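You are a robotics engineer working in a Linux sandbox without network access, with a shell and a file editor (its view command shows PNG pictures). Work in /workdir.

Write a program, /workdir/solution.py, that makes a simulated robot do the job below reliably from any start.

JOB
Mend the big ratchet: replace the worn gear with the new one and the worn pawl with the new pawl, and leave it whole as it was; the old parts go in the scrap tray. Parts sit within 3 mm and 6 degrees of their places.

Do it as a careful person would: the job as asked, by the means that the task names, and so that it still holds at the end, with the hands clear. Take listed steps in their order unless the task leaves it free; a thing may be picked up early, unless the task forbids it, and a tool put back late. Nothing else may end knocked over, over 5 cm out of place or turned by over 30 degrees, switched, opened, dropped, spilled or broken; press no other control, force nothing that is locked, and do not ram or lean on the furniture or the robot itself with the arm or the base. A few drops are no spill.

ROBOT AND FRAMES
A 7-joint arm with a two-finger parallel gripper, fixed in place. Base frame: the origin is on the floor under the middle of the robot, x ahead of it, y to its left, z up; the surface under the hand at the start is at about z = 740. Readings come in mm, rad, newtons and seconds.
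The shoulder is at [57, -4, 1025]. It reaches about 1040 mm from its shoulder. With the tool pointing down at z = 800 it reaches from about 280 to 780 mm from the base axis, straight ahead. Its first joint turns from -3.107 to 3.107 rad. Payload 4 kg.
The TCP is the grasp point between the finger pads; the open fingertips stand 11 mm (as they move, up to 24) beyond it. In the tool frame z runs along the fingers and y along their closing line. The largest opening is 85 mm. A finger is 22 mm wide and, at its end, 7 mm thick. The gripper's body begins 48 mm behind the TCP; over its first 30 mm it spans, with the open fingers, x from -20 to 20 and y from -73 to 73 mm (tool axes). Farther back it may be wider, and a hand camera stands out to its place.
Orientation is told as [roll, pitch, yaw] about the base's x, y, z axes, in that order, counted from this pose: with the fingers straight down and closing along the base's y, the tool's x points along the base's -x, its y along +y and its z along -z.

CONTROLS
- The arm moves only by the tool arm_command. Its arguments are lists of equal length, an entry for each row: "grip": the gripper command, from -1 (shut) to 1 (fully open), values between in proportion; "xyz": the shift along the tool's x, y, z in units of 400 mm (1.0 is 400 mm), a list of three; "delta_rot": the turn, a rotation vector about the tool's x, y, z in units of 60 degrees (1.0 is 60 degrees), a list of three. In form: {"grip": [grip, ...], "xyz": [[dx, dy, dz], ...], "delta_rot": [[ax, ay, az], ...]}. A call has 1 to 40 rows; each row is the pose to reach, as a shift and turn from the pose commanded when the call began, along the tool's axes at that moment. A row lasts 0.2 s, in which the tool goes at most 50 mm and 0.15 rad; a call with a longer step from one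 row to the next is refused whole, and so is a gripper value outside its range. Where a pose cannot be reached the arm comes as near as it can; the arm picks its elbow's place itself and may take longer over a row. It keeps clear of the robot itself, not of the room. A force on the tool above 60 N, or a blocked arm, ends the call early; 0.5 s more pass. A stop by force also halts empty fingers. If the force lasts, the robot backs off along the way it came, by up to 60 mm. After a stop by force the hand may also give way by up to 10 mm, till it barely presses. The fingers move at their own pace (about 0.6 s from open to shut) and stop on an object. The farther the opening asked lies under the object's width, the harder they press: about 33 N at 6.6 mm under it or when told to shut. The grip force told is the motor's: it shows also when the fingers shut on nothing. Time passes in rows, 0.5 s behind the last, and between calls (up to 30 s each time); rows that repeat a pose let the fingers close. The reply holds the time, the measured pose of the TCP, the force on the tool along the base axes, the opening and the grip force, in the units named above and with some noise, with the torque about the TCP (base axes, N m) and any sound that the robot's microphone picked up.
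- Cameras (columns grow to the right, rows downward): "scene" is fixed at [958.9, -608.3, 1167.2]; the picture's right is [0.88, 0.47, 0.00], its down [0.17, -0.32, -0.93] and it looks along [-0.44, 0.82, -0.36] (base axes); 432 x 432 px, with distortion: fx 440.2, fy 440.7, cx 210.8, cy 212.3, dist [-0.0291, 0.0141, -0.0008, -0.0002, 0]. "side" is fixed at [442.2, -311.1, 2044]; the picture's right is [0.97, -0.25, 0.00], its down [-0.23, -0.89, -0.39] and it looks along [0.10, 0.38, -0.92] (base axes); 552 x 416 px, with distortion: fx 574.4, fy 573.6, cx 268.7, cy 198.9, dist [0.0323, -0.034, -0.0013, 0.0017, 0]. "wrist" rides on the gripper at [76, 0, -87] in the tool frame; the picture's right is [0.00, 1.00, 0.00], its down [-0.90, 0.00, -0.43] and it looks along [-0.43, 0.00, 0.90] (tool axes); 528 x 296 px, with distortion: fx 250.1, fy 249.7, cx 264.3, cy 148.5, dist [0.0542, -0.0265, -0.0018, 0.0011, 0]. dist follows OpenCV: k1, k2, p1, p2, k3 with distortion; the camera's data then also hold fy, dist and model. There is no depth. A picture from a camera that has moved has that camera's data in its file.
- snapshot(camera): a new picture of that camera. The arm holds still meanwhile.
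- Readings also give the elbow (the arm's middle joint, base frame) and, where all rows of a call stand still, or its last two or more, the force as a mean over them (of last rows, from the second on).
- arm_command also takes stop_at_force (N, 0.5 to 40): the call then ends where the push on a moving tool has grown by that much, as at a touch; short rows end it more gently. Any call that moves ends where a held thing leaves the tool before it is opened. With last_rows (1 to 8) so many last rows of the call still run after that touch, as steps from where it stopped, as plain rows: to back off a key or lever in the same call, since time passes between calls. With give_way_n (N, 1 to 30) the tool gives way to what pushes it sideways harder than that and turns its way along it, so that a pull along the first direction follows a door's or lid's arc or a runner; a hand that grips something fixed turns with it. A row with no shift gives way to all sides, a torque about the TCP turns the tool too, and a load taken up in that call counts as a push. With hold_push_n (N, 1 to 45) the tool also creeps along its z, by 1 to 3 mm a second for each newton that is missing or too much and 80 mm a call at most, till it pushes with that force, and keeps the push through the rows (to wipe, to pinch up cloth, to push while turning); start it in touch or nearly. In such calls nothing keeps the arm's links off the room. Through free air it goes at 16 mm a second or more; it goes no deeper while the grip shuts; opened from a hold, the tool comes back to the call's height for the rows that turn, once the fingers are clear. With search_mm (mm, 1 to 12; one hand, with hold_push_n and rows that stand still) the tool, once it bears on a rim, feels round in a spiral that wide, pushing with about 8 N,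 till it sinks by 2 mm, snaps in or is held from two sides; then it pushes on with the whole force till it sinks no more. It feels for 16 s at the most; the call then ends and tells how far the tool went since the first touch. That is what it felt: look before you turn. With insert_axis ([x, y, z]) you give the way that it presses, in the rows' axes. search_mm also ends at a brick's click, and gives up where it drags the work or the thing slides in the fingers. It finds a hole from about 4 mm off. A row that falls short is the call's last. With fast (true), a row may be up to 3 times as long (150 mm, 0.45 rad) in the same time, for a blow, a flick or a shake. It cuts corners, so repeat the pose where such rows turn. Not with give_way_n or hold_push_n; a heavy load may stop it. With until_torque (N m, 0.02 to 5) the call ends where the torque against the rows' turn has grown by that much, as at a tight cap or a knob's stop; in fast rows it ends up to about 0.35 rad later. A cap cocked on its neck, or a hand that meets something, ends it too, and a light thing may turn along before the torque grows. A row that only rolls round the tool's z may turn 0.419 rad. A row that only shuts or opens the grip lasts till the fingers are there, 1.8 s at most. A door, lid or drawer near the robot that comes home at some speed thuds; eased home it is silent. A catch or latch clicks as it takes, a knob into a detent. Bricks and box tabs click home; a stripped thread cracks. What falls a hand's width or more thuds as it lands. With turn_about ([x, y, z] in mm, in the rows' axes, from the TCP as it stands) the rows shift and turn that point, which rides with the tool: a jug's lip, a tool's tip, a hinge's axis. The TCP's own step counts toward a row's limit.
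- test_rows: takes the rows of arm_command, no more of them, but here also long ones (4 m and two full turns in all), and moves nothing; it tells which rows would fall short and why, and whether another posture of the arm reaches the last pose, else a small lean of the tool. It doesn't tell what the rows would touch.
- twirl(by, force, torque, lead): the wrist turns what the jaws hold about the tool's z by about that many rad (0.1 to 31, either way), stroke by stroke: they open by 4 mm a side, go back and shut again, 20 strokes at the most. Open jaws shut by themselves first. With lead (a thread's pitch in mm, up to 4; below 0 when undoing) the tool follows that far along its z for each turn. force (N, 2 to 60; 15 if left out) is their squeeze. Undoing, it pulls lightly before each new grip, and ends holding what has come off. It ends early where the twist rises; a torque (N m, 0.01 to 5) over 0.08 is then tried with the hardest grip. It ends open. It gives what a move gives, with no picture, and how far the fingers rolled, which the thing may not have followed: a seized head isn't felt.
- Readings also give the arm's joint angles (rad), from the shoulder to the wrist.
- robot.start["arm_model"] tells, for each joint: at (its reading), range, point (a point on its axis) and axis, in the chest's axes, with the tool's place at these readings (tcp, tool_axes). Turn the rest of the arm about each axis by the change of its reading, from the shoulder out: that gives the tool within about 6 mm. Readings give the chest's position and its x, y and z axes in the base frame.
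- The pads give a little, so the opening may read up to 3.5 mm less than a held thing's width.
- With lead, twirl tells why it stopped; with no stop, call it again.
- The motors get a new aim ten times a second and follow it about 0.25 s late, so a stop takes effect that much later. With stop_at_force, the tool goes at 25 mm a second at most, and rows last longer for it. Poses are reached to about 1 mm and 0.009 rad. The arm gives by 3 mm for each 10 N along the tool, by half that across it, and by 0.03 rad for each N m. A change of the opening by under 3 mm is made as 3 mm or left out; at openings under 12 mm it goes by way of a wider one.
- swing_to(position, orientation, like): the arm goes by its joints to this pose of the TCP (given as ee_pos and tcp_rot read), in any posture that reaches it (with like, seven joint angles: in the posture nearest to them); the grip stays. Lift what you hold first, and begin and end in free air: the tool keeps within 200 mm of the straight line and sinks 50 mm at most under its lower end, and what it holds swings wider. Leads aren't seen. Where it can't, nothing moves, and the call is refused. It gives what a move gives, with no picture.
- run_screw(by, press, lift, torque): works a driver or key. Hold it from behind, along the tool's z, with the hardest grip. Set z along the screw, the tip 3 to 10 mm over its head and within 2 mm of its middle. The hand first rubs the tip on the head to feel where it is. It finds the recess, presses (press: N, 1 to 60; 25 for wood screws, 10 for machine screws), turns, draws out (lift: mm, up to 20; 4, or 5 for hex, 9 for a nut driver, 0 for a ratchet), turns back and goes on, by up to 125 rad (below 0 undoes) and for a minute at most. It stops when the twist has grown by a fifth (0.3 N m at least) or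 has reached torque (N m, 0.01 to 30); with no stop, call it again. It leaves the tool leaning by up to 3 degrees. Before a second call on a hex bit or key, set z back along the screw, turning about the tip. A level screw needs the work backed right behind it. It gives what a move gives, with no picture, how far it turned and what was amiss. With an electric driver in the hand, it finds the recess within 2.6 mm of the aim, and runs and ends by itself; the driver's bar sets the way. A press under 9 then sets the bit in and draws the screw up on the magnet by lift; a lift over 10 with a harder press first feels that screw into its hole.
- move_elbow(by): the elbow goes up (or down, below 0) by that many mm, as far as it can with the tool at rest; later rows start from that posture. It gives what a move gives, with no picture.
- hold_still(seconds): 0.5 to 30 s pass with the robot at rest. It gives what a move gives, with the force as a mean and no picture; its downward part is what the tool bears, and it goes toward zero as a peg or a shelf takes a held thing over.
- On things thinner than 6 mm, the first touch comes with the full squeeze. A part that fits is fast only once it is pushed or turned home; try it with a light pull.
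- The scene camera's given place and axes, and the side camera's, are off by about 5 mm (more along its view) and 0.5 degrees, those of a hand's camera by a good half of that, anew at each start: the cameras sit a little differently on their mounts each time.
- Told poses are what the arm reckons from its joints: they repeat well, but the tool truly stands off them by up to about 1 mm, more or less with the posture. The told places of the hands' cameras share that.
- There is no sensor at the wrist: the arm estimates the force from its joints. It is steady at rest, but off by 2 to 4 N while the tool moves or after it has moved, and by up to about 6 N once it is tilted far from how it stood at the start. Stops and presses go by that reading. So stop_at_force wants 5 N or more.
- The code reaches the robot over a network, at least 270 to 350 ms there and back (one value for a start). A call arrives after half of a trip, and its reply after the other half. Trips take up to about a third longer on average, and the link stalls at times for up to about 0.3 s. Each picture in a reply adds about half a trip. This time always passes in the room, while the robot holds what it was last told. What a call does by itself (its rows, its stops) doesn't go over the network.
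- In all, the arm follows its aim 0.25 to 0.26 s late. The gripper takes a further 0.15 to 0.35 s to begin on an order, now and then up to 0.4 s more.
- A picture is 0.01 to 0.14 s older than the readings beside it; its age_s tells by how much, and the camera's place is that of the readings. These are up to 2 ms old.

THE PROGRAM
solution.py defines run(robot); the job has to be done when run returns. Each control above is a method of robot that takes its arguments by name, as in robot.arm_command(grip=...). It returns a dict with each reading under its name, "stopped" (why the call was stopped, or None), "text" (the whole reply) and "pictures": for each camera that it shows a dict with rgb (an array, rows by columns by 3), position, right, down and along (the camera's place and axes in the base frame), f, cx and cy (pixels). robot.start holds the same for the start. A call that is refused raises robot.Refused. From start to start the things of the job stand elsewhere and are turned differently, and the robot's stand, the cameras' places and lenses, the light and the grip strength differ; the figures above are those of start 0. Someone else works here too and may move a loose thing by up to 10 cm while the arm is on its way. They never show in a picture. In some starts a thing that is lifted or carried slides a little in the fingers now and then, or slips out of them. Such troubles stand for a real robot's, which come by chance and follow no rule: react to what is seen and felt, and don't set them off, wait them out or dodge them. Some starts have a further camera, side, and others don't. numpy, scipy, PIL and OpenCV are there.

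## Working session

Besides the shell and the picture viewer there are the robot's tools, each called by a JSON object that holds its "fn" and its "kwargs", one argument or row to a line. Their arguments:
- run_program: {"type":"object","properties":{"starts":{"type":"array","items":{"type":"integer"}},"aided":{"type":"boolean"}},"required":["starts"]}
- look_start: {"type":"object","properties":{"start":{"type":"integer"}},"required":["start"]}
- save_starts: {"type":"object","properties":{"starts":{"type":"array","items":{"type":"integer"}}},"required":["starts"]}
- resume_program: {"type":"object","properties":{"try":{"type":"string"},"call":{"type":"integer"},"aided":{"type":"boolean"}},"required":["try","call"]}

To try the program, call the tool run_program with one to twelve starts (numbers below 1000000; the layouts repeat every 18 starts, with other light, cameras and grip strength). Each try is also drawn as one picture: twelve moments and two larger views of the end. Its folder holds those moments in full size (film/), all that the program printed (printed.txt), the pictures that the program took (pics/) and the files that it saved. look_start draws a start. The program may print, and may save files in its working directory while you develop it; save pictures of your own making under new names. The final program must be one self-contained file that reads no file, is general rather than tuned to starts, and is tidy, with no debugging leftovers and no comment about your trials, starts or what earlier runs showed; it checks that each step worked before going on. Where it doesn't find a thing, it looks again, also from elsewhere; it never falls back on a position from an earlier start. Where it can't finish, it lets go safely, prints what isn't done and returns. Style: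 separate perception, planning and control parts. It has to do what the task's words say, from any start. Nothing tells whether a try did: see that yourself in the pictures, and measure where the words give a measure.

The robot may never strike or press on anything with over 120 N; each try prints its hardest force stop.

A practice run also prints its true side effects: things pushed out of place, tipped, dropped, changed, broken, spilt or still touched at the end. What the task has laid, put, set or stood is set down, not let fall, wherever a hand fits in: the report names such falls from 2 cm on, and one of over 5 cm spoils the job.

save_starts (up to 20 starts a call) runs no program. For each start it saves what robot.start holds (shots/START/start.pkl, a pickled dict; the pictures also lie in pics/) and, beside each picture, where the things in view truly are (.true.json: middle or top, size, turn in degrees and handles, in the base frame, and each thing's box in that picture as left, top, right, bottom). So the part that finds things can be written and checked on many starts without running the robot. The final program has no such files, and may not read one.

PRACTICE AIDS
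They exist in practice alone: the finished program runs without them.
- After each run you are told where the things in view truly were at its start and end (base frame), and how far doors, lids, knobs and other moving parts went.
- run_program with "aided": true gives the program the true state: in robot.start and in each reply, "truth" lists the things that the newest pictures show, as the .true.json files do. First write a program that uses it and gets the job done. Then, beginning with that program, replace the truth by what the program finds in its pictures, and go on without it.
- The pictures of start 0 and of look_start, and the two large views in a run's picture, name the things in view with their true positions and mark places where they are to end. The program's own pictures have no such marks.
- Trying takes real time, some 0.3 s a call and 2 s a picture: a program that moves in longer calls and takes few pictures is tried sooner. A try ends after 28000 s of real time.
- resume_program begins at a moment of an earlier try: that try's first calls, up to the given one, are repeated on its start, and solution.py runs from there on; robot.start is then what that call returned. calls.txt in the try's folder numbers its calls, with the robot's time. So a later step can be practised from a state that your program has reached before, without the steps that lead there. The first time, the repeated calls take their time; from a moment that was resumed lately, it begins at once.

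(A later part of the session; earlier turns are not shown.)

```bash
cd /workdir; cat src/s3_planning.py src/s4_control.py
```

```text
# ======================================================================================
# Planning: what stands where, and poses and paths that keep clear of it
# ======================================================================================

SHOULDER = np.array([57.0, -4.0, 1025.0])
WRIST_BEHIND_TCP = 310.0
EASY_REACH = (340.0, 700.0)     # from the shoulder to the wrist
NEAREST_REACH = 290.0           # from the base's axis to the TCP
WRIST_ROLL_LIMIT = 2.85
LEAN_RANGE = np.radians([-25, 65])      # pitch near the bench; the camera is up when it is over 0
SELF_RIGHTING = np.radians(26)          # a part let go with less tilt settles on its foot
TRAVEL_HEIGHT = 122.0           # of the TCP over the bench; the fingers then clear every part
CARRY_CLEARANCE = 22.0          # under a held part, which may slide down in the fingers
FINGER_ROOM = 14.0              # by which the fingers open wider than a part
ALL_YAWS = np.radians(np.arange(0, 360, 30))


class Bench:
    """What is known of the bench and of the things on it."""

    def __init__(self):
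        self.height = BENCH_HEIGHT
        self.ratchet = None
        self.tray = None
        self.parts = {}         # the last known pose of each part
        self.strange = 0.0      # for each cell of a relief: how deep it lies in an unknown area

    def things(self, without=None):
        """Pairs of a shape and its pose."""
        known = [(RATCHET, self.ratchet), (HOLLOW_TRAY, self.tray)]
        known += [(part.shape, placed) for part, placed in self.parts.items() if part is not without]
        return [(shape, placed) for shape, placed in known if placed is not None]

    def seat_of(self, part):
        return self.ratchet @ part.seat

    def middle_of(self, part):
        return apply(self.parts[part], part.shape.middle)

    def ground(self, extra=0.0):
        return Relief(np.round(self.ratchet[:3, 3] / 10) * 10, self.height + extra)

    def relief(self, without=None):
        relief = self.ground()
        for shape, placed in self.things(without):
            relief.add(shape, placed)
        return relief

    def supports(self, part):
        """What a part may rest on, a little narrowed so that it finds its way into the pocket."""
        return self.relief(part).widened(-2)

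    def obstacles(self, without=None):
        """All that is in the way. Unknown areas count as slopes, like the leaflet on its stand."""
        relief = self.relief(without).sloped(4.0)
        slopes = self.ground(1.5 * np.clip(self.strange - 5, 0, 180))
        return Relief(relief.middle, np.maximum(relief.heights, slopes.heights))

    def map_surroundings(self, views):
        explained = self.relief().widened(20).heights > self.height + 1
        bare = bare_bench(views, self.ground().points())
        self.strange = Relief.CELL * ndimage.distance_transform_edt(~(bare | explained))

    def is_strange(self, point):
        return self.ground(self.strange).under(point) > self.height + 12

    def in_tray(self, part):
        middle = apply(np.linalg.inv(self.tray), self.middle_of(part))
        return bool(inside(TRAY_INSIDE, middle[None, :2])[0]) and middle[2] < 34

    def set_aside(self, part):
        """Whether a part stands on the bench itself, well away from the ratchet's head."""
        placed = self.parts[part]
        return stands(placed) and placed[2, 3] < self.height + 2 and gap(placed, self.ratchet) > 100

    def seated(self, part):
        placed, seat = self.parts[part], self.seat_of(part)
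        turn = wrapped(part.symmetry * (yaw_of(placed) - yaw_of(seat))) / part.symmetry
        return (stands(placed) and np.linalg.norm(placed[:3, 3] - seat[:3, 3]) < 2.5
                and abs(turn) < np.radians(3))


def stands(placed):
    return tilt_of(placed) < np.radians(1)


# ---- poses of the arm ------------------------------------------------------------------

def overreach(tool):
    """By how many mm a tool pose lies outside what the arm reaches with ease."""
    distance = np.linalg.norm(apply(tool, [0, 0, -WRIST_BEHIND_TCP]) - SHOULDER)
    return max(0.0, EASY_REACH[0] - distance, distance - EASY_REACH[1],
               NEAREST_REACH - np.linalg.norm(tool[:2, 3]))


def azimuth(point):
    """The direction in which a point lies from the shoulder."""
    return float(np.arctan2(*(point - SHOULDER)[1::-1]))


def lean_and_yaw(tool):
    """Split a tool's orientation into a lean (a level rotation vector) after a yaw."""
    back = -tool[:3, 2]
    axis = np.cross(UP, back)
    lean = axis * np.arctan2(np.linalg.norm(axis), back[2]) / max(np.linalg.norm(axis), 1e-9)
    return lean, yaw_of(Rotation.from_rotvec(-lean).as_matrix() @ tool[:3, :3])


def wrist_turn(start, roll, goal):
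    """The yaw from start to goal that the last joint, now at roll, allows; and its new angle."""
    turn = wrapped(lean_and_yaw(goal)[1] - lean_and_yaw(start)[1])
    before, after = (azimuth(apply(tool, [0, 0, -WRIST_BEHIND_TCP])) for tool in (start, goal))
    new_roll = roll + turn - wrapped(after - before)
    if abs(new_roll) > np.pi:
        turn, new_roll = (angle - 2 * np.pi * np.sign(new_roll) for angle in (turn, new_roll))
    return turn, new_roll


def glide(start, goal, step, turn=None):
    """Poses from start (left out) to goal along a line, at most step mm apart."""
    (lean, yaw), (end_lean, end_yaw) = lean_and_yaw(start), lean_and_yaw(goal)
    turn = wrapped(end_yaw - yaw) if turn is None else turn
    shift = goal[:3, 3] - start[:3, 3]
    count = int(max(np.linalg.norm(shift) / step,
                    (abs(turn) + np.linalg.norm(end_lean - lean)) / 0.135)) + 1
    return [twisted(tool_pose(start[:3, 3] + share * shift, yaw + share * turn),
                    np.r_[0, 0, 0, lean + share * (end_lean - lean)])
            for share in np.arange(1, count + 1) / count]


def drawn_back(tool, by):
    return tool @ pose([0, 0, -by])


@dataclass
class Option:
    """A tool pose to choose from, with its own cost and the opening that the fingers will have."""
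    tool: np.ndarray
    cost: float = 0.0
    opening: float = FULL_OPENING


def best_option(options, bench, without, arm_pose, roll):
    """The option that is cheapest when reach, the wrist's turn and clearance are counted too."""
    obstacles = bench.obstacles(without) if bench.ratchet is not None else None
    hands = {opening: hand_points(opening) for opening in {option.opening for option in options}}
    best, least = None, np.inf
    for option in sorted(options, key=lambda option: option.cost):
        if option.cost >= least:
            break
        tool = option.tool
        turn, new_roll = wrist_turn(arm_pose, roll, tool)
        above = at_height(tool, max(tool[2, 3], bench.height + TRAVEL_HEIGHT))
        cost = (option.cost + 0.3 * abs(turn) + 60 * max(0.0, abs(new_roll) - WRIST_ROLL_LIMIT)
                + max(overreach(tool), overreach(above)))
        if obstacles:
            clearance = obstacles.clearance(apply(tool, hands[option.opening]))
            cost += 25 * max(0.0, 1.2 - clearance) + 0.2 * max(0.0, 8 - clearance)
        if cost < least:
            best, least = option, cost
    return best


# ---- where to look from ----------------------------------------------------------------

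def viewing_pose(point, distance, yaw, slant, pitch=0.0):
    """The tool pose from which the camera sees a point at slant from the fingers' direction."""
    tool = tool_pose([0, 0, 0], yaw, pitch)
    sight = distance * np.array([-np.sin(slant), 0.0, np.cos(slant)])
    return pose(point - apply(tool, CAMERA_IN_TOOL + sight)) @ tool


def wide_views(point, distance, yaws):
    return [Option(viewing_pose(point, distance, yaw, np.radians(20), np.radians(pitch)),
                   abs(pitch - 20) / 5) for yaw in yaws for pitch in (20, 10, 0, -10)]


def close_views(point, lowest, yaws, slant):
    """Poses that look down on a point from near by, with the TCP not under a lowest height."""
    options = []
    for yaw in yaws:
        for pitch in (0, 10, -10, 20):
            for distance in range(150, 260, 10):
                tool = viewing_pose(point, distance, yaw, slant, np.radians(pitch))
                if tool[2, 3] >= lowest:
                    break
            options.append(Option(tool, abs(pitch) / 2))
    return options


def places_around(point, distance):
    """A point, and four others at a distance to its sides, behind it and before it."""
    ahead = azimuth(point)
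    return [point] + [point + distance * heading(ahead + turn)
                      for turn in (np.pi / 2, -np.pi / 2, 0, np.pi)]


# ---- how to hold a part and where to put it --------------------------------------------

def standing_grips(part, placed):
    """Grips on a standing part that are fit to seat it; leaning ones reach farther."""
    pinch = part.pinches[0]
    options = []
    for turn in wrapped(np.linspace(0, 2 * np.pi, pinch.turns, endpoint=False)):
        for pitch in np.radians([0] if part.flat else [0, 10, -10, 20]):
            tips = tool_pose([0, 0, part.tip_height + 11 * abs(np.sin(pitch))], turn, pitch)
            options.append(Option(drawn_back(placed @ tips, finger_reach(pinch.width)),
                                  30 * abs(pitch) + (abs(turn) if part.symmetry == 1 else 0.0),
                                  pinch.width + FINGER_ROOM))
    return options


def tumbled_grips(part, placed):
    """Grips on a part that lies anyhow. Those with which it can be stood up are cheaper."""
    options = []
    for rank, pinch in enumerate(part.pinches):
        pitches = np.radians(np.arange(-180, 180, 10) if rank else np.arange(-110, 111, 10))
        for turn in np.linspace(0, 2 * np.pi, pinch.turns, endpoint=False):
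            for pitch in pitches:
                spot = placed @ tool_pose([0, 0, pinch.height], turn, pitch)
                lean = np.pi - tilt_of(spot)
                tilt_left = abs(pitch - np.clip(pitch, *LEAN_RANGE))
                if lean > np.radians(45):
                    continue
                for depth in (2.5, 1.0) if part.flat else (10.0, 7.0, 4.0, 2.0):
                    cost = (6 * lean + 20 * abs(spot[2, 1]) - 0.7 * depth + 15 * rank
                            + (15 * tilt_left if tilt_left < SELF_RIGHTING else 25))
                    options.append(Option(drawn_back(spot, finger_reach(pinch.width) - depth),
                                          cost + 7, pinch.width + FINGER_ROOM))
    return options


def free_places(bench, part, near, count=4):
    """Some points of bare bench with room around them, within easy reach and close to near."""
    taken = (bench.relief(part).heights > bench.height + 1) | (bench.strange > 5)
    room = Relief.CELL * ndimage.distance_transform_edt(~taken)
    points = bench.ground().points()
    reach = np.linalg.norm((points - SHOULDER)[..., :2], axis=2)
    cost = (np.linalg.norm((points - near)[..., :2], axis=2) + 10 * np.maximum(72 - room, 0)
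            + 10 * np.maximum(reach - 580, 0) + 10 * np.maximum(350 - reach, 0))
    places = []
    for _ in range(count):
        best = np.unravel_index(np.argmin(cost), cost.shape)
        places.append((points[best], cost[best] / 20))
        cost[np.linalg.norm(points - points[best], axis=2) < 50] = np.inf
    return places


def tray_places(bench, part):
    """Points on the tray's floor; those near another part cost more."""
    others = [bench.middle_of(other) for other in bench.parts if other is not part]
    points = apply(bench.tray, [[0, y, TRAY_FLOOR] for y in (30, -30)])
    return [(point, sum(max(0.0, 55 - np.linalg.norm((other - point)[:2])) for other in others))
            for point in points]


def ways_to_set_down(part, held, opening, places):
    """Tool poses that set a held part down at one of the places, on its foot if that can be."""
    options = []
    for pitch in np.arange(LEAN_RANGE[0], LEAN_RANGE[1] + 0.01, np.radians(5)):
        tilt = tilt_of(tool_pose([0, 0, 0], 0, pitch) @ held)
        cost = 3 * abs(pitch) + (40 * tilt if tilt < SELF_RIGHTING else 40 + 10 * abs(tilt - 1.7))
        for yaw in ALL_YAWS:
            tool = tool_pose([0, 0, 0], yaw, pitch)
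            foot = apply(tool @ held, part.shape.middle)
            foot[2] = apply(tool @ held, part.shape.corners)[:, 2].min()
            options += [Option(pose(point - foot) @ tool, cost + extra, opening)
                        for point, extra in places]
    return options


def ways_to_seat(part, held, opening, seat):
    return [Option(turned @ np.linalg.inv(held), 0.0, opening)
            for turned in turns_of(seat, part.symmetry)]


# ---- paths -----------------------------------------------------------------------------

def lifted(line, heights, rise):
    """The poses of a line at these heights or over them, so that no step rises by more."""
    steps_apart = np.abs(np.subtract.outer(np.arange(len(line)), np.arange(len(line))))
    return [at_height(tool, z) for tool, z in zip(line, np.max(heights - rise * steps_apart, axis=1))]


def travelling_path(bench, start, goal, turn):
    """Tool poses that take the empty hand from start to goal, high over what lies between."""
    line = [start] + glide(start, goal, 32.0, turn)
    heights = np.maximum([tool[2, 3] for tool in line], bench.height + TRAVEL_HEIGHT)
    if bench.ratchet is not None:
        obstacles, hand = bench.obstacles(), hand_points(FULL_OPENING)
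        heights = np.maximum(heights, [tool[2, 3] + 12 - obstacles.clearance(apply(tool, hand))
                                       for tool in line])
    line = lifted(line, heights, 32.0)
    return glide(start, line[0], 20.0) + line[1:] + glide(line[-1], goal, 20.0)


def carrying_path(bench, part, held, opening, start, goal, turn):
    """Tool poses that take a held part from start to over goal, low over what lies between."""
    line = [start] + glide(start, goal, 14.0, turn)
    obstacles = bench.obstacles(part).widened(4)
    load, hand = apply(held, part.shape.rims), hand_points(opening)
    heights = [tool[2, 3] + max(CARRY_CLEARANCE - obstacles.clearance(apply(tool, load)),
                                10 - obstacles.clearance(apply(tool, hand))) for tool in line]
    line = lifted(line, ndimage.maximum_filter1d(heights, 3, mode="nearest"), 18.0)
    lift = glide(start, line[0], 2.5)
    return lift[:4] + glide(lift[:4][-1], line[0], 8.0) + line[1:]


# ======================================================================================
# Control: moving the arm by poses in the base frame
# ======================================================================================

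class Setback(Exception):
    """A step did not work; it may be tried again."""


class OutOfReach(Setback):
    """The arm fell short of a pose."""


class Arm:
    """Keeps track of the commanded pose, and turns paths into rows."""

    def __init__(self, robot):
        self.robot = robot
        self.reading = robot.start
        self.aim = self.measured
        self.grip = 1.0
        self.mount = np.zeros(6)
        self.sounds = ""

    @property
    def measured(self):
        roll, pitch, yaw = self.reading["tcp_rot"]
        return tool_pose(self.reading["ee_pos"], yaw, pitch, roll)

    @property
    def opening(self):
        return self.reading["opening"]

    @property
    def roll(self):
        return self.reading["joint angles"][6]

    @property
    def upward_force(self):
        return self.reading["force"][2]

    def set_opening(self, opening):
        """Choose the opening for the moves to come."""
        self.grip = float(np.clip(2 * opening / FULL_OPENING - 1, -1, 1))

    def open_to(self, opening):
        self.set_opening(opening)
        self.follow([self.aim] * 4)

    def follow(self, path, **options):
        """Run through a list of poses. Returns why the arm was stopped, or None."""
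        while path:
            steps = [np.linalg.inv(self.aim) @ target for target in path[:40]]
            turns = [Rotation.from_matrix(step[:3, :3]).as_rotvec() for step in steps]
            count = next((i for i, turn in enumerate(turns) if np.linalg.norm(turn) > 2.9), len(steps))
            try:
                self.reading = self.robot.arm_command(
                    grip=[self.grip] * count,
                    xyz=[(step[:3, 3] / 400).tolist() for step in steps[:count]],
                    delta_rot=[(turn / np.radians(60)).tolist() for turn in turns[:count]], **options)
            except self.robot.Refused as refusal:
                raise Setback(f"a move was refused: {refusal}") from refusal
            self.sounds += "".join(line for line in self.reading["text"].splitlines()
                                   if line.startswith("heard"))
            if self.reading["stopped"]:
                self.aim = self.aim_after_stop(path[:count])
                return self.reading["stopped"]
            if "out of reach" in self.reading["text"]:
                self.aim = self.measured
                raise OutOfReach("the arm fell short of a pose")
            self.aim, path = path[count - 1], path[count:]
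        return None

    def aim_after_stop(self, path):
        """Where the commanded pose lies after a stopped call: on the path, or as measured."""
        if "row's line" not in self.reading["stopped"]:
            return self.measured
        corners = [self.aim] + path
        fine = [target for pair in zip(corners, corners[1:]) for target in glide(*pair, 0.1)]
        return min([self.aim] + fine,
                   key=lambda target: np.linalg.norm(target[:3, 3] - self.measured[:3, 3]))

    def run(self, path):
        """Run through a path in free air, and come to rest at its end."""
        stopped = self.follow(path + path[-1:])
        if stopped:
            raise Setback(stopped.split(";")[0].split(": ", 1)[-1])
        if np.linalg.norm(self.measured[:3, 3] - self.aim[:3, 3]) > 2.5:
            self.follow([self.aim] * 2)

    def move(self, goal, step=20.0):
        self.run(glide(self.aim, goal, step))

    def withdraw(self, by):
        """Draw the empty hand back. Fingers that come off a thing may stop the call once."""
        goal = drawn_back(self.aim, by)
        if self.follow(glide(self.aim, goal, 10.0)):
            self.move(goal, 10.0)

    def choose(self, options, bench, without=None):
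        return best_option(options, bench, without, self.aim, self.roll)

    def turn_to(self, goal):
        return wrist_turn(self.aim, self.roll, goal)[0]

    def travel(self, goal, bench):
        self.run(travelling_path(bench, self.aim, goal, self.turn_to(goal)))

    def settle_at(self, goal):
        """Go to a nearby pose, and take out what the readings show to be amiss."""
        self.move(goal, 10.0)
        for _ in range(2):
            miss = goal[:3, 3] - self.measured[:3, 3]
            if np.linalg.norm(miss[:2]) < 0.5:
                break
            self.move(pose(0.7 * miss) @ self.aim)

    def feel(self, shift, force=6.0):
        """Move slowly by up to a shift. Returns whether the arm was stopped on the way."""
        return bool(self.follow(glide(self.aim, pose(shift) @ self.aim, 2.5), stop_at_force=force))

    def look(self):
        picture = self.robot.snapshot(camera="wrist")["pictures"]["wrist"]
        return View(picture, self.mount, self.measured, self.opening)
```

```bash
cd /workdir; cat src/s5_job.py
```

```text
# ======================================================================================
# Looking: the camera is taken to where the bench's things can be measured
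# ======================================================================================

STEEP, ASLANT = np.radians(10), np.radians(24)      # of a close view, from the fingers' direction
SURE_FIT, FAIR_FIT = 0.45, 0.28                     # edge scores


class Scout:
    """Finds the things with the hand's camera, and notes them on the bench."""

    def __init__(self, arm, bench):
        self.arm, self.bench = arm, bench
        self.head_sightings = []

    def look_from(self, options):
        self.arm.set_opening(FULL_OPENING)
        with contextlib.suppress(OutOfReach):
            self.arm.travel(self.arm.choose(options, self.bench).tool, self.bench)
        return self.arm.look()

    def look_closely(self, point, yaws, slant):
        return self.look_from(close_views(point, self.bench.height + 92, yaws, slant))

    def roam(self, point, distance):
        """Wide views from over a point, then from around it."""
        for place in places_around(np.r_[point[:2], self.bench.height], 180):
            yield self.look_from(wide_views(place, distance, ALL_YAWS))

    def top_height(self, point):
        """Feel with shut fingers for the top of what should reach up to a point, or None."""
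        arm, reach = self.arm, finger_reach(0.0)
        arm.set_opening(0.0)
        arm.travel(tool_pose(point + (reach + 26) * UP, yaw_of(arm.aim)), self.bench)
        touched = arm.feel(-38 * UP)
        height = arm.measured[2, 3] - reach
        arm.withdraw(14)
        return height if touched else None

    # ---- the first survey --------------------------------------------------------------

    def survey(self):
        bench = self.bench
        views = [self.find_ratchet()]
        middle = bench.ratchet[:3, 3] + 80 * heading(azimuth(bench.ratchet[:3, 3]))
        views += [self.look_from(wide_views(middle, 460, [azimuth(middle) + turn]))
                  for turn in (-np.pi, -np.pi / 2)]
        self.head_sightings = [(WORN_HEAD, view) for view in views]
        self.measure_ratchet()
        self.find_tray(views)
        for part in (NEW_GEAR, NEW_PAWL):
            fits = self.candidates(part, views)
            if fits and fits[0].edges > FAIR_FIT:
                bench.parts[part] = fits[0].pose
        bench.map_surroundings(views)
        for part in (NEW_GEAR, NEW_PAWL):
            if part not in bench.parts:
                self.find(part)

    def find_ratchet(self):
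        """Look where the scene camera sees the red tray, then all round. Returns the view."""
        arm, bench = self.arm, self.bench
        scene = View(arm.robot.start["pictures"]["scene"], np.zeros(6))
        hints = sorted(scene.blobs("red", bench.height + 15, 8000, 150000), key=lambda blob: -blob[1])
        places = [point for point, _ in hints if 250 < np.linalg.norm(point[:2]) < 850][:1]
        ahead = azimuth(arm.aim[:3, 3])
        places += [520 * heading(ahead + turn) for turn in (0, 0.6, 1.2, 0.3, -0.3, -0.9)]
        arm.move(at_height(arm.aim, max(arm.aim[2, 3], bench.height + 340)))
        for place in places:
            place = np.r_[place[:2], bench.height]
            view = self.look_from(wide_views(place, 460, [azimuth(place) - np.pi / 2]))
            head = find_head(view, bench.height)
            if head:
                bench.ratchet = head.pose
                bench.parts = {part: bench.seat_of(part) for part in (COVER, WORN_GEAR, WORN_PAWL)}
                return view
        raise Setback("the ratchet was not found")

    def sight_head(self, turns):
        head = apply(self.bench.ratchet, [12, 0, HOUSING_TOP])
        yaws = yaw_of(self.bench.ratchet) + np.array(turns)
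        return [self.look_from([Option(viewing_pose(head, 160, yaw, np.radians(18)))]) for yaw in yaws]

    def measure_ratchet(self):
        """Fix the head's place, the bench's height and the camera's mount, by sight and touch."""
        arm, bench = self.arm, self.bench
        views = self.sight_head((-np.pi, -np.pi / 2, 0))
        bench.ratchet, arm.mount[:] = first_calibration(WORN_HEAD, bench.ratchet, views)
        self.head_sightings += [(WORN_HEAD, view) for view in views]
        self.calibrate(5.0)
        top = self.top_height(apply(bench.ratchet, [0, 0, WORN_HEAD.height]))
        if top is None:
            raise Setback("the ratchet's head was not felt where it was seen")
        bench.height = top - WORN_HEAD.height
        self.calibrate(0.0)
        if rated(WORN_HEAD, bench.ratchet, views).edges < SURE_FIT:
            raise Setback("the views of the ratchet's head do not agree")
        bench.parts = {part: bench.seat_of(part) for part in bench.parts}

    def calibrate(self, height_play):
        self.bench.ratchet, self.arm.mount[:] = align(
            self.head_sightings, at_height(self.bench.ratchet, self.bench.height),
            ON_A_LEVEL + height_play * np.r_[UP, 0, 0, 0], MOUNT_PLAY, (4, 3, 2, 1.5, 1.5))

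    def measure_pocket(self):
        self.head_sightings += [(EMPTY_HEAD, view) for view in self.sight_head((-np.pi / 2, 0))]
        self.calibrate(0.0)

    def find_tray(self, views=()):
        bench = self.bench
        tray = best_of(filter(None, (find_tray(view, bench.height) for view in views)))
        if not tray:
            fits = (find_tray(view, bench.height) for view in self.roam(bench.ratchet[:3, 3], 460))
            tray = next(filter(None, fits), None)
        if not tray:
            raise Setback("the scrap tray was not found")
        bench.tray = tray.pose

    # ---- the loose parts ---------------------------------------------------------------

    def patches(self, part, view, z):
        """Points on the bench where a view shows a part's colour and no other known thing."""
        bench = self.bench
        return [point for point, _ in view.blobs(part.colour, z, 50, 5000, bench.things(part))
                if gap(pose(point), bench.ratchet) < 480 and not bench.is_strange(point)]

    def candidates(self, part, views):
        """Rough fits of a part to the patches of wide views, the best first."""
        points = []
        for view in views:
            for point in self.patches(part, view, self.bench.height + 20):
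                if all(np.linalg.norm(point - other) > 20 for other in points):
                    points.append(point)
        supports = self.bench.supports(part)
        return sorted((find_standing(part, point, views, supports, 2.5) for point in points),
                      key=lambda fit: -fit.score)

    def likely_points(self, part):
        """Where a part was last, what else looks like it from there and around, and the head."""
        bench = self.bench
        head = apply(bench.ratchet, [12, 0, HOUSING_TOP])
        last = bench.middle_of(part) if part in bench.parts else head
        yield last
        for view in self.roam(last, 380):
            yield from (apply(fit.pose, part.shape.middle) for fit in self.candidates(part, [view])[:3])
            yield head

    def find(self, part):
        """Look for a part until its pose is known. Returns the close views that show it."""
        tried = []
        for point in self.likely_points(part):
            if all(np.linalg.norm((point - other)[:2]) > 15 for other in tried):
                tried.append(point)
                placed, views = self.inspect(part, point)
                if placed is not None:
                    self.bench.parts[part] = placed
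                    return views
        raise Setback(f"the {part.name} was not found")

    def inspect(self, part, point):
        """The pose of a part that stands or lies near a point (else None), and the views taken."""
        bench = self.bench
        supports = bench.supports(part)
        point = np.r_[point[:2], min(supports.widened(12).under(point), bench.height + 36) + 15]
        views = [self.look_closely(point, ALL_YAWS, STEEP)]
        yaw = yaw_of(self.arm.aim)
        if find_standing(part, point, views, supports, 2.0).edges < SURE_FIT:
            patch = min(self.patches(part, views[0], point[2]), default=None,
                        key=lambda patch: np.linalg.norm(patch - point))
            if patch is not None and np.linalg.norm(patch - point) < 90:
                point = patch
            elif point[2] < bench.height + 20:
                return None, views
        views.append(self.look_closely(point, [yaw - np.pi / 2, yaw + np.pi / 2], STEEP))
        standing = find_standing(part, point, views, supports, 2.0)
        if standing.edges > SURE_FIT and standing.colour > 0.6:
            return standing.pose, views
        yaw = yaw_of(self.arm.aim)
        views += [self.look_closely(point, [yaw + turn], ASLANT) for turn in (0.7, 0.7 + np.pi)]
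        fit = find_tumbled(part, point, views, supports, bench.things(part))
        if fit.edges < FAIR_FIT or fit.colour < 0.3:
            return None, views
        level = pose(fit.pose[:3, 3], yaw_of(fit.pose))
        drop = supports.clearance(apply(level, part.shape.rims))
        if tilt_of(fit.pose) < np.radians(5) and abs(drop) < 3:
            return refined(part.shape, raised(level, -drop), views).pose, views
        return fit.pose, views

    def confirm(self, part, views=()):
        """Make sure by a new picture that a part is where it was, and measure it anew."""
        placed, view = self.bench.parts[part], self.arm.look()
        fit = refined(part.shape, placed, [*views, view], ON_A_LEVEL if stands(placed) else IN_SPACE)
        before = rated(part.shape, fit.pose, views).edges if views else SURE_FIT
        if rated(part.shape, fit.pose, [view]).edges < 0.55 * before:
            raise Setback(f"the {part.name} is not where it was")
        self.bench.parts[part] = fit.pose


# ======================================================================================
# Handling: taking a part, carrying it and putting it down
# ======================================================================================

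NUDGES = ((0.0, 0.0), (1.5, 0.0), (-1.5, 0.0), (0.0, 1.5), (0.0, -1.5))


class Hand:
    """Handles one part at a time."""

    def __init__(self, arm, bench, scout):
        self.arm, self.bench, self.scout = arm, bench, scout
        self.held = None            # the pose of the held part in the tool's frame
        self.width = 0.0            # the opening with which it was taken
        self.fit_to_seat = False    # whether it was taken standing, and so sits true in the fingers
        self.failed_grips = []

    def holds(self):
        return self.held is not None and abs(self.arm.opening - self.width) < 3

    def pick_up(self, part, views):
        """Grip a part. views are those in which it was found; without any it is in its seat."""
        arm, bench = self.arm, self.bench
        placed = bench.parts[part]
        self.fit_to_seat = stands(placed)
        grips = standing_grips(part, placed) if stands(placed) else tumbled_grips(part, placed)
        for grip in grips:
            grip.cost += sum(12 for failed in self.failed_grips
                             if gap(failed, grip.tool) < 12 and angle_between(failed, grip.tool) < 0.3)
        grip = arm.choose(grips, bench, part)
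        try:
            arm.set_opening(FULL_OPENING)
            arm.travel(drawn_back(grip.tool, 50), bench)
            if views:
                self.scout.confirm(part, views)
            self.grasp(part, bench.parts[part] @ np.linalg.inv(placed) @ grip.tool, grip.opening)
        except Setback:
            self.failed_grips.append(grip.tool)
            raise

    def grasp(self, part, tool, opening):
        arm, along = self.arm, tool[:3, 2]
        arm.open_to(opening)
        arm.settle_at(drawn_back(tool, 27))
        if arm.feel(along * (along @ (tool[:3, 3] - arm.measured[:3, 3]))):
            arm.withdraw(30)
            raise Setback(f"the fingers met something on the way to the {part.name}")
        arm.open_to(0.0)
        if abs(arm.opening + FINGER_ROOM - opening) > (2.5 if self.fit_to_seat else 4.0):
            arm.open_to(opening)
            arm.withdraw(40)
            raise Setback(f"the fingers missed the {part.name}")
        self.width = arm.opening
        self.held = np.linalg.inv(arm.measured) @ self.bench.parts[part]
        if self.fit_to_seat:
            self.held[1, 3] = 0.0

    @contextlib.contextmanager
    def keeping_track(self, part):
        """Around a move with a held part: note where the part got to, and check the hold."""
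        try:
            yield
        finally:
            self.bench.parts[part] = self.arm.measured @ self.held
        if not self.holds():
            raise Setback(f"the {part.name} has left the fingers")

    def carry(self, part, options):
        """Take the held part to over the best of some tool poses, and return that pose."""
        arm = self.arm
        goal = arm.choose(options, self.bench, part).tool
        with self.keeping_track(part):
            arm.run(carrying_path(self.bench, part, self.held, self.width, arm.aim, goal,
                                  arm.turn_to(goal)))
        return goal

    def lower(self, part, goal):
        """Sink toward a tool pose by feel. Returns whether the part's foot got all the way down."""
        arm = self.arm
        with self.keeping_track(part):
            arm.settle_at(at_height(goal, arm.aim[2, 3]))
            arm.feel((goal[2, 3] - 5 - arm.aim[2, 3]) * UP, 8.0)
        early = arm.measured[2, 3] - goal[2, 3]
        if early < 11 or early - find_slide(part, self.bench.parts[part], arm.look()) < 4:
            return True
        with self.keeping_track(part):
            arm.move(raised(arm.aim, 8), 4.0)
        return False

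    def release(self, part, goal):
        self.bench.parts[part] = goal @ self.held
        self.held = None
        self.arm.open_to(self.width + FINGER_ROOM)
        self.arm.withdraw(40)

    def set_down(self, part, places, over_place=None):
        """Put the held part down at the best of some (point, cost) places that proves free."""
        while places:
            goal = self.carry(part, ways_to_set_down(part, self.held, self.width + FINGER_ROOM, places))
            if over_place:
                over_place()
            if self.lower(part, goal):
                self.release(part, goal)
                return
            here = self.bench.middle_of(part)
            places = [place for place in places if np.linalg.norm((place[0] - here)[:2]) > 20]
        raise Setback(f"no free place was found for the {part.name}")

    def put_aside(self, part):
        self.set_down(part, free_places(self.bench, part, self.bench.middle_of(part)))

    def seat(self, part):
        """Put the held part into its seat; if it meets the rim, try a little to each side."""
        goal = self.carry(part, ways_to_seat(part, self.held, self.width + FINGER_ROOM,
                                             self.bench.seat_of(part)))
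        for nudge in NUDGES:
            if self.lower(part, pose(self.bench.ratchet[:3, :2] @ nudge) @ goal):
                self.release(part, goal)
                return
        raise Setback(f"the {part.name} does not go into its seat")

    def let_go(self, part):
        """Leave the hand empty: a part still in it is put aside, or else down where it is."""
        if self.holds():
            with contextlib.suppress(Setback):
                self.put_aside(part)
        if self.holds():
            self.arm.feel((self.bench.height - self.arm.aim[2, 3]) * UP, 8.0)
            self.release(part, self.arm.measured)
        self.held = None

    def press_cover(self):
        """Press the cover home with the fingertips, to both sides of the gear's square."""
        arm, bench, opening = self.arm, self.bench, 34.0
        top = apply(bench.ratchet, [9, 0, HOUSING_TOP + COVER_THICKNESS + finger_reach(opening)])
        above = [Option(tool, 0.0, opening)
                 for tool in turns_of(tool_pose(top + 30 * UP, yaw_of(bench.ratchet)), 2)]
        arm.travel(arm.choose(above, bench).tool, bench)
        arm.open_to(opening)
        lies_flat = arm.feel(-35 * UP) and arm.measured[2, 3] < top[2] + 3.5
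        for _ in range(14):
            if not lies_flat or "snap" in arm.sounds or arm.upward_force > 48:
                break
            arm.follow([raised(arm.aim, -2.5)] * 2)
        arm.withdraw(top[2] + 34 - arm.aim[2, 3])
        if not lies_flat:
            raise Setback("the cover does not lie flat on the housing")
        if "snap" not in arm.sounds:
            raise Setback("the cover did not snap home")


# ======================================================================================
# The job
# ======================================================================================

ATTEMPTS = 8


class Job:
    """The steps of the repair. Each checks its result, and raises Setback if that is amiss."""

    def __init__(self, robot):
        self.arm, self.bench = Arm(robot), Bench()
        self.scout = Scout(self.arm, self.bench)
        self.hand = Hand(self.arm, self.bench, self.scout)

    def steps(self):
        """What is to be done, how, and with which part."""
        return [("find the ratchet, the tray and the new parts", self.survey, None),
                ("take the cover off", self.take_cover_off, COVER),
                ("put the worn gear in the scrap tray", self.scrap, WORN_GEAR),
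                ("put the worn pawl in the scrap tray", self.scrap, WORN_PAWL),
                ("measure the empty housing", self.measure_pocket, None),
                ("fit the new pawl", self.fit, NEW_PAWL),
                ("fit the new gear", self.fit, NEW_GEAR),
                ("put the cover back on", self.put_cover_on, COVER)]

    def survey(self, _part, _first_try):
        self.scout.survey()

    def measure_pocket(self, _part, _first_try):
        self.scout.measure_pocket()

    def take_cover_off(self, cover, first_try):
        views = [] if first_try else self.scout.find(cover)
        if not self.bench.set_aside(cover):
            self.hand.pick_up(cover, views)
            self.hand.put_aside(cover)
            self.scout.confirm(cover)

    def scrap(self, part, first_try):
        if self.bench.tray is None:
            self.scout.find_tray()
        views = [] if first_try else self.scout.find(part)
        if not self.bench.in_tray(part):
            self.hand.pick_up(part, views)
            self.hand.set_down(part, tray_places(self.bench, part), self.check_tray)
            self.scout.confirm(part)

    def check_tray(self):
        seen = find_tray(self.arm.look(), self.bench.height)
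        if not seen or gap(seen.pose, self.bench.tray) > 12:
            self.bench.tray = seen.pose if seen else None
            raise Setback("the scrap tray is not where it was")

    def take_standing(self, part):
        """Pick a part up so that it can be seated; one that has tumbled is stood up first."""
        self.hand.pick_up(part, self.scout.find(part))
        if not self.hand.fit_to_seat:
            self.hand.put_aside(part)
            self.hand.pick_up(part, self.scout.find(part))
        if not self.hand.fit_to_seat:
            raise Setback(f"the {part.name} does not stand yet")

    def fit(self, part, _first_try):
        self.take_standing(part)
        self.hand.seat(part)
        top = apply(self.bench.seat_of(part), part.shape.height * UP)
        felt = self.scout.top_height(top)
        if felt is None or abs(felt - top[2]) > 2.5:
            raise Setback(f"the {part.name} does not sit right")

    def put_cover_on(self, cover, _first_try):
        self.take_standing(cover)
        self.arm.sounds = ""
        self.hand.seat(cover)
        self.hand.press_cover()

    def persist(self, step, part):
        """Try a step until it works. Returns whether it did."""
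        for attempt in range(ATTEMPTS):
            try:
                step(part, attempt == 0)
                return True
            except Setback as setback:
                print("Setback:", setback)
            with contextlib.suppress(Setback):
                self.hand.let_go(part)
        return False

    def clear_away(self):
        self.arm.set_opening(FULL_OPENING)
        with contextlib.suppress(Setback):
            self.arm.move(at_height(self.arm.aim, max(self.arm.aim[2, 3], self.bench.height + 200)))


def run(robot):
    job = Job(robot)
    steps = job.steps()
    while steps and job.persist(*steps[0][1:]):
        steps.pop(0)
    job.clear_away()
    if steps:
        print("Not done:", "; ".join(what for what, _, _ in steps))
    else:
        print("The ratchet is mended.")
```

```bash
cd /workdir; cat dev/hook.py; cat dev/lib.py; cat dev/mont.py; ls runs; ls dev
```

```text
# ---- development only ----
import pickle as _pk, time as _tm
_LOG=open('log.txt','w'); _ST={'n':0,'truth':{},'t':0}
def _d(T): return '[%.1f %.1f %.1f] y%.1f t%.1f'%(*T[:3,3],np.degrees(yaw_of(T)),np.degrees(tilt_of(T)))
def _fmt(x):
    if isinstance(x,Fit): return '%s e%.2f c%.2f'%(_d(x.pose),x.edges,x.colour)
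    if isinstance(x,np.ndarray) and x.shape==(4,4): return _d(x)
    if isinstance(x,np.ndarray): return str(x.round(1))
    if isinstance(x,float): return '%.1f'%x
    return str(x)
def _tr(part): return _ST['truth'].get('ratchet cover' if part is COVER else part.name)
def _log(*a): print('#%d t%.0f'%(_ST['n'],_ST['t']),*map(_fmt,a),file=_LOG,flush=True)
def _vs(part,T):
    t=_tr(part)
    if not t: return ''
    return 'ERR %s TRUE y%s t%s'%((apply(T,part.shape.middle)-t['centre']).round(1),t['yaw'],t['tilt'])
def _wrap(owner,name,after):
    f=owner[name] if isinstance(owner,dict) else getattr(owner,name)
    def g(*a,**k):
        t0=_tm.process_time(); out=f(*a,**k); after(out,_tm.process_time()-t0,*a); return out
    if isinstance(owner,dict): owner[name]=g
    else: setattr(owner,name,g)
def _tumbled(out,dt,part,point,views,supports,known):
    _log('tumbled',part.name,out,_vs(part,out.pose),'%.0fs'%dt)
    b=_ST['job'].bench
    _pk.dump(dict(part=part.name,point=point,views=[v.n for v in views],truth=_tr(part),fit=out.pose,height=b.height,ratchet=b.ratchet,tray=b.tray,parts={p.name:T for p,T in b.parts.items()}),open('case%03d.pkl'%_ST['n'],'wb'))
_wrap(globals(),'find_tumbled',_tumbled)
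_wrap(globals(),'find_standing',lambda out,dt,part,point,views,s,step: step<2.2 and _log('standing',part.name,len(views),out,_vs(part,out.pose)))
_wrap(globals(),'find_slide',lambda out,dt,*a:_log('slide',out))
_wrap(Scout,'candidates',lambda out,dt,s,part,v:_log('cands',part.name,*[_fmt(f)+' |' for f in out[:3]],_vs(part,out[0].pose) if out else ''))
_wrap(Scout,'confirm',lambda out,dt,s,part,*v:_log('confirm',part.name,s.bench.parts[part],'e%.2f'%rated(part.shape,s.bench.parts[part],[_ST['view']]).edges,_vs(part,s.bench.parts[part])))
_wrap(Scout,'calibrate',lambda out,dt,s,h:h or _log('calibrated',s.bench.ratchet,[round(rated(sh,s.bench.ratchet,[v]).edges,2) for sh,v in s.head_sightings]))
_wrap(Scout,'top_height',lambda out,dt,s,p:_log('top',out and out-p[2]))
_wrap(Hand,'lower',lambda out,dt,s,part,goal:_log('lower',part.name,out,s.arm.measured[2,3]-goal[2,3],'pitch %.0f'%(180-np.degrees(tilt_of(goal))),_vs(part,goal@s.held)))
_wrap(Hand,'grasp',lambda out,dt,s,part,tool,o:_log('grasped',part.name,s.arm.opening,'lean %.0f'%(180-np.degrees(tilt_of(tool)))))
def _looked(out,dt,s): out.n=_ST['n']; _ST['view']=out
_wrap(Arm,'look',_looked)
_print=print
def print(*a,**k):
    if not k: _log('>>>',*a)
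    if k or not str(a[0]).startswith('Setback'): _print(*a,**k)
class _Spy:
    def __init__(s,r): s.r=r; s.start=r.start; s.Refused=r.Refused; s.last=r.start
    def __getattr__(s,name):
        def call(**kw):
            out=getattr(s.r,name)(**kw); _ST['n']+=1
            if 'ee_pos' in out: s.last=out; _ST['t']=out['time_s']
            def _T(l): r,p,y=l['tcp_rot']; return tool_pose(l['ee_pos'],y,p,r)
            for t in out.get('truth',[]):
                if 'centre' in t and 'tilt' in t and 'foot_top_z' in t and 'yaw' in t:
                    o=_ST['truth'].get(t['name']); t=dict(t,T=_T(s.last),n=_ST['n']); _ST['truth'][t['name']]=t
                    if o:
                        dw=np.subtract(t['centre'],o['centre']); dt=apply(np.linalg.inv(t['T']),t['centre'])-apply(np.linalg.inv(o['T']),o['centre'])
                        if np.linalg.norm(dw)>2.5 and np.linalg.norm(dt)>2.5:
                            _log('EVENT %s since #%d: %s -> %s tool d%s tilt %s->%s z %s'%(t['name'],o['n'],o['centre'],t['centre'],dt.round(0),o['tilt'],t['tilt'],t['foot_top_z']))
            if name=='snapshot':
                _pk.dump(dict(pictures=out['pictures'],truth=out.get('truth',[]),tool=_T(s.last),open=s.last['opening'],mount=_ST['job'].arm.mount.copy()),open('v%03d.pkl'%_ST['n'],'wb'))
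            heard=[x[:150] for x in out['text'].split('\n') if x.startswith('heard') or 'short' in x]
            st=out.get('stopped')
            if st and 'as much as was asked' in st: st=None
            if st or heard: _log('  !',(st or '')[:70],heard,out.get('ee_pos'),out.get('opening'),out.get('force'))
            return out
        return call
_run=run
_wrap(Job,'__init__',lambda out,dt,s,r:_ST.update(job=s))
def run(robot):
    _run(_Spy(robot))
    _log('END cpu %.0f'%_tm.process_time())
import sys,pickle,glob,os,time
_src=''.join(open(f).read() for f in sorted(glob.glob('/workdir/src/s*.py')))
exec(compile(_src,'all.py','exec'),globals())
sys.path.insert(0,'/workdir/dev')
from mont import mont
np.set_printoptions(precision=2,suppress=True,linewidth=160)
def tool_from_pic(p):
    c=np.eye(4); c[:3]=np.column_stack([p[k] for k in ('right','down','along','position')])
    s,co=0.4312,0.9023
    m=np.eye(4); m[:3]=np.column_stack([[0,1,0],[-co,0,-s],[-s,0,co],CAMERA_IN_TOOL])
    return c@np.linalg.inv(m)
def loadview(f,mount,opening=85):
    r=pickle.load(open(f,'rb')); p=r['pictures']['wrist']
    v=View(p,mount,r.get('tool',tool_from_pic(p)),r.get('open',opening)); v.rgb=p['rgb']; v.truth={t['name']:t for t in r.get('truth',[]) if 'centre' in t}; v.rec=r
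    return v
def overlay(v,items,sc=4,half=60,centre=None,gain=1.3,mask=True):
    im=(255*(v.rgb[...,::-1]/255.)**(1/gain)).astype(np.uint8)
    if mask:
        e=(v.usable>0.5)&(cv2.erode(v.usable,np.ones((3,3),np.uint8))<0.5); im[e]=(255,100,0)
    pts=[v.edges_of(s,T)[1] for s,T in items]
    if half is None: x0=y0=0; crop=im
    else:
        if centre is None: centre=pts[0].mean(0) if len(pts[0]) else np.array([264,148])
        x0=int(np.clip(centre[0]-half,0,528-2*half)); y0=int(np.clip(centre[1]-half,0,296-2*half)); crop=im[y0:y0+2*half,x0:x0+2*half]
    crop=cv2.resize(crop,None,fx=sc,fy=sc,interpolation=cv2.INTER_CUBIC)
    for P in pts:
        for p in P: cv2.circle(crop,(int(round((p[0]-x0+.5)*sc-.5)),int(round((p[1]-y0+.5)*sc-.5))),1 if sc>2.5 else 0,(0,255,0),-1)
    return crop
def desc(T): return '[%.1f %.1f %.1f] yaw %.1f tilt %.1f'%(*T[:3,3],np.degrees(yaw_of(T)),np.degrees(tilt_of(T)))
import sys,pickle,numpy as np,cv2
def load(f):
    if f.endswith('.pkl'):
        r=pickle.load(open(f,'rb')); return list(r['pictures'].values())[0]['rgb'][...,::-1]
    return cv2.imread(f)
def mont(ims,nc):
    H=max(i.shape[0] for i in ims);W=max(i.shape[1] for i in ims)
    ims=list(ims)
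    while len(ims)%nc: ims.append(np.zeros_like(ims[0]))
    ims=[np.pad(i,((0,H-i.shape[0]),(0,W-i.shape[1]),(0,0))) for i in ims]
    return np.vstack([np.hstack(ims[i:i+nc]) for i in range(0,len(ims),nc)])
if __name__=='__main__':
    out,nc,sc,crop=sys.argv[1],int(sys.argv[2]),float(sys.argv[3]),sys.argv[4]
    ims=[]
    for f in sys.argv[5:]:
        im=load(f)
        if crop!='-':
            x0,y0,x1,y1=map(int,crop.split(',')); im=im[y0:y1,x0:x1]
        ims.append(cv2.resize(im,None,fx=sc,fy=sc,interpolation=cv2.INTER_CUBIC))
    cv2.imwrite(out,mont(ims,nc))
002_start0
003_start0
004_start0
005_start0
006_start0
007_start0
007_start1
007_start2
008_start1
009_start0
010_start1
010_start2
010_start3
010_start4
010_start5
010_start6
011_start10
011_start11
011_start12
011_start13
011_start14
011_start15
011_start16
011_start2
011_start6
011_start7
011_start8
011_start9
012_start6
013_start10
013_start11
013_start12
013_start13
013_start14
013_start15
013_start16
013_start17
013_start2
013_start24
013_start7
013_start8
014_start0
015_start12
base.py
chroma.py
e1.py
e2.py
e3.py
e4.py
e5.py
e6.py
e7.py
hook.py
lib.py
mont.py
r2.py
rect.py
t1.py
t_cal.py
truth_held.py
x_rows.py
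```

```bash
cd /workdir; cat runs/015_start12/log.txt | cut -c1-240; ls runs/015_start12 | tr '\n' ' '
```

```text
#17 t41 top 1.6
#17 t41 calibrated [399.3 243.8 739.0] y-45.0 t0.0 [0.68, 0.63, 0.63, 0.6, 0.73, 0.68]
#17 t41 cands new gear [478.4 411.1 739.0] y56.2 t0.0 e0.57 c0.91 | [-27.0 474.7 739.0] y15.8 t0.0 e0.47 c0.63 | [471.3 314.9 739.0] y75.9 t0.0 e0.31 c0.30 | ERR [ 0.4 -0.9 -1. ] TRUE y-122.0 t0
#17 t41 cands new pawl [473.5 316.3 739.0] y-18.2 t0.0 e0.43 c0.81 | [-25.9 481.1 739.0] y102.3 t0.0 e0.41 c0.77 | [590.2 59.2 774.0] y126.4 t0.0 e0.30 c0.75 | ERR [-0.3 -0.5 -0.5] TRUE y-16.0 t0
#24 t60 grasped cover 55.0 lean 0
#25 t64 EVENT new pawl since #24: [473.0, 317.0, 761.0] -> [472.0, 327.0, 761.0] tool d[ 34. -38.  41.] tilt 0->0 z [740.0, 783.0]
#25 t64 EVENT ratchet cover since #24: [409.0, 235.0, 780.0] -> [504.0, 290.0, 745.0] tool d[-1. 56. 76.] tilt 0->2 z [740.0, 750.0]
#25 t64   ! stopped in row 15: the held thing left the tool; the commanded pose is ['heard: pop'] [458.6, 254.3, 839.0] 2.0 [-0.9, -2.6, 0.1]
#25 t64 >>> Setback: the held thing left the tool
#27 t67 standing cover 1 [469.2 249.6 751.0] y40.8 t0.0 e0.17 c0.25 ERR [-24.9 -31.9  11. ] TRUE y82.0 t0
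#30 t77 standing cover 2 [501.8 277.3 739.0] y82.0 t0.0 e0.84 c0.91 ERR [-0.3  0.2 -1. ] TRUE y82.0 t0
#35 t91 grasped worn gear 18.7 lean 0
#36 t96 EVENT worn gear since #35: [399.0, 244.0, 782.0] -> [264.0, 304.0, 785.0] tool d[0. 0. 6.] tilt 0->0 z [760.0, 810.0]
#39 t101 lower worn gear True 6.0 pitch 0 ERR [ 0.5  0.2 -1. ] TRUE y-30.0 t0
#42 t105 confirm worn gear [263.7 304.4 743.0] y-28.8 t0.1 e0.58 ERR [-0.3 -0.6 -1. ] TRUE y-30.0 t0
#47 t120 grasped worn pawl 12.1 lean 0
#51 t130 lower worn pawl True -0.1 pitch 0 ERR [ 0.3  0.2 -0.5] TRUE y-30.0 t0
#54 t134 confirm worn pawl [307.1 346.9 743.0] y-31.0 t0.2 e0.67 ERR [ 0.5  0.3 -0.5] TRUE y-30.0 t0
#58 t144 calibrated [399.3 243.9 739.0] y-45.1 t0.0 [0.68, 0.63, 0.63, 0.59, 0.72, 0.69, 0.74, 0.71]
#60 t148 standing new pawl 1 [472.8 326.7 739.0] y-1.0 t0.0 e0.56 c0.95 ERR [-0.  -0.3 -0.5] TRUE y-2.0 t0
#62 t153 standing new pawl 2 [473.0 326.7 739.0] y-0.7 t0.0 e0.61 c0.92 ERR [ 0.2 -0.3 -0.5] TRUE y-2.0 t0
#64 t159 confirm new pawl [472.8 326.6 739.0] y-1.0 t0.0 e0.61 ERR [ 0.  -0.4 -0.5] TRUE y-2.0 t0
#69 t169 grasped new pawl 12.1 lean 0
#72 t179 lower new pawl True -0.0 pitch 0 ERR [ 0.1  0.1 -1.5] TRUE y-46.0 t0
#77 t189 top -0.1
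#79 t192 standing new gear 1 [478.2 411.5 739.0] y58.4 t0.0 e0.64 c0.95 ERR [ 0.2 -0.5 -1. ] TRUE y-122.0 t0
#81 t197 standing new gear 2 [478.2 411.4 739.0] y59.2 t0.0 e0.62 c0.94 ERR [ 0.2 -0.6 -1. ] TRUE y-122.0 t0
#83 t201 confirm new gear [478.3 411.5 739.0] y58.4 t0.0 e0.62 ERR [ 0.3 -0.5 -1. ] TRUE y-122.0 t0
#87 t210 grasped new gear 19.1 lean 0
#90 t222 lower new gear True 0.0 pitch 0 ERR [ 0.3 -0.1 -1. ] TRUE y-45.0 t0
#95 t232 top 0.0
#97 t235 standing cover 1 [502.4 277.4 739.0] y82.5 t0.0 e0.88 c0.93 ERR [ 0.1  0.3 -1. ] TRUE y82.0 t0
#99 t240 standing cover 2 [502.1 277.0 739.0] y82.8 t0.0 e0.86 c0.92 ERR [-0.2 -0.1 -1. ] TRUE y82.0 t0
#101 t247 confirm cover [502.0 277.1 739.0] y82.5 t0.0 e0.80 ERR [-0.3  0.  -1. ] TRUE y82.0 t0
#105 t256 grasped cover 55.0 lean 0
#111 t274 lower cover True 0.9 pitch 0 ERR [ 0.5 -0.3 -2. ] TRUE y-46.0 t0
#120 t291   !  ['heard: snap'] [407.2, 238.7, 806.7] 34.3 [-2.1, -1.3, 17.8]
#122 t295 >>> The ratchet is mended.
#122 t295 END cpu 16
calls.txt film film.png log.txt pics printed.txt solution.py v003.pkl v005.pkl v007.pkl v010.pkl v012.pkl v014.pkl v027.pkl v030.pkl v037.pkl v042.pkl v049.pkl v054.pkl v056.pkl v058.pkl v060.pkl v062.pkl v064.pkl v079.pkl v081.pkl v083.pkl v097.pkl v099.pkl v101.pkl 
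```

```bash
cd /workdir; python3 dev/mont.py /tmp/a.png 2 1.3 - runs/015_start12/v003.pkl runs/015_start12/v005.pkl runs/015_start12/v007.pkl runs/015_start12/v010.pkl
```

```text
(no output)
```

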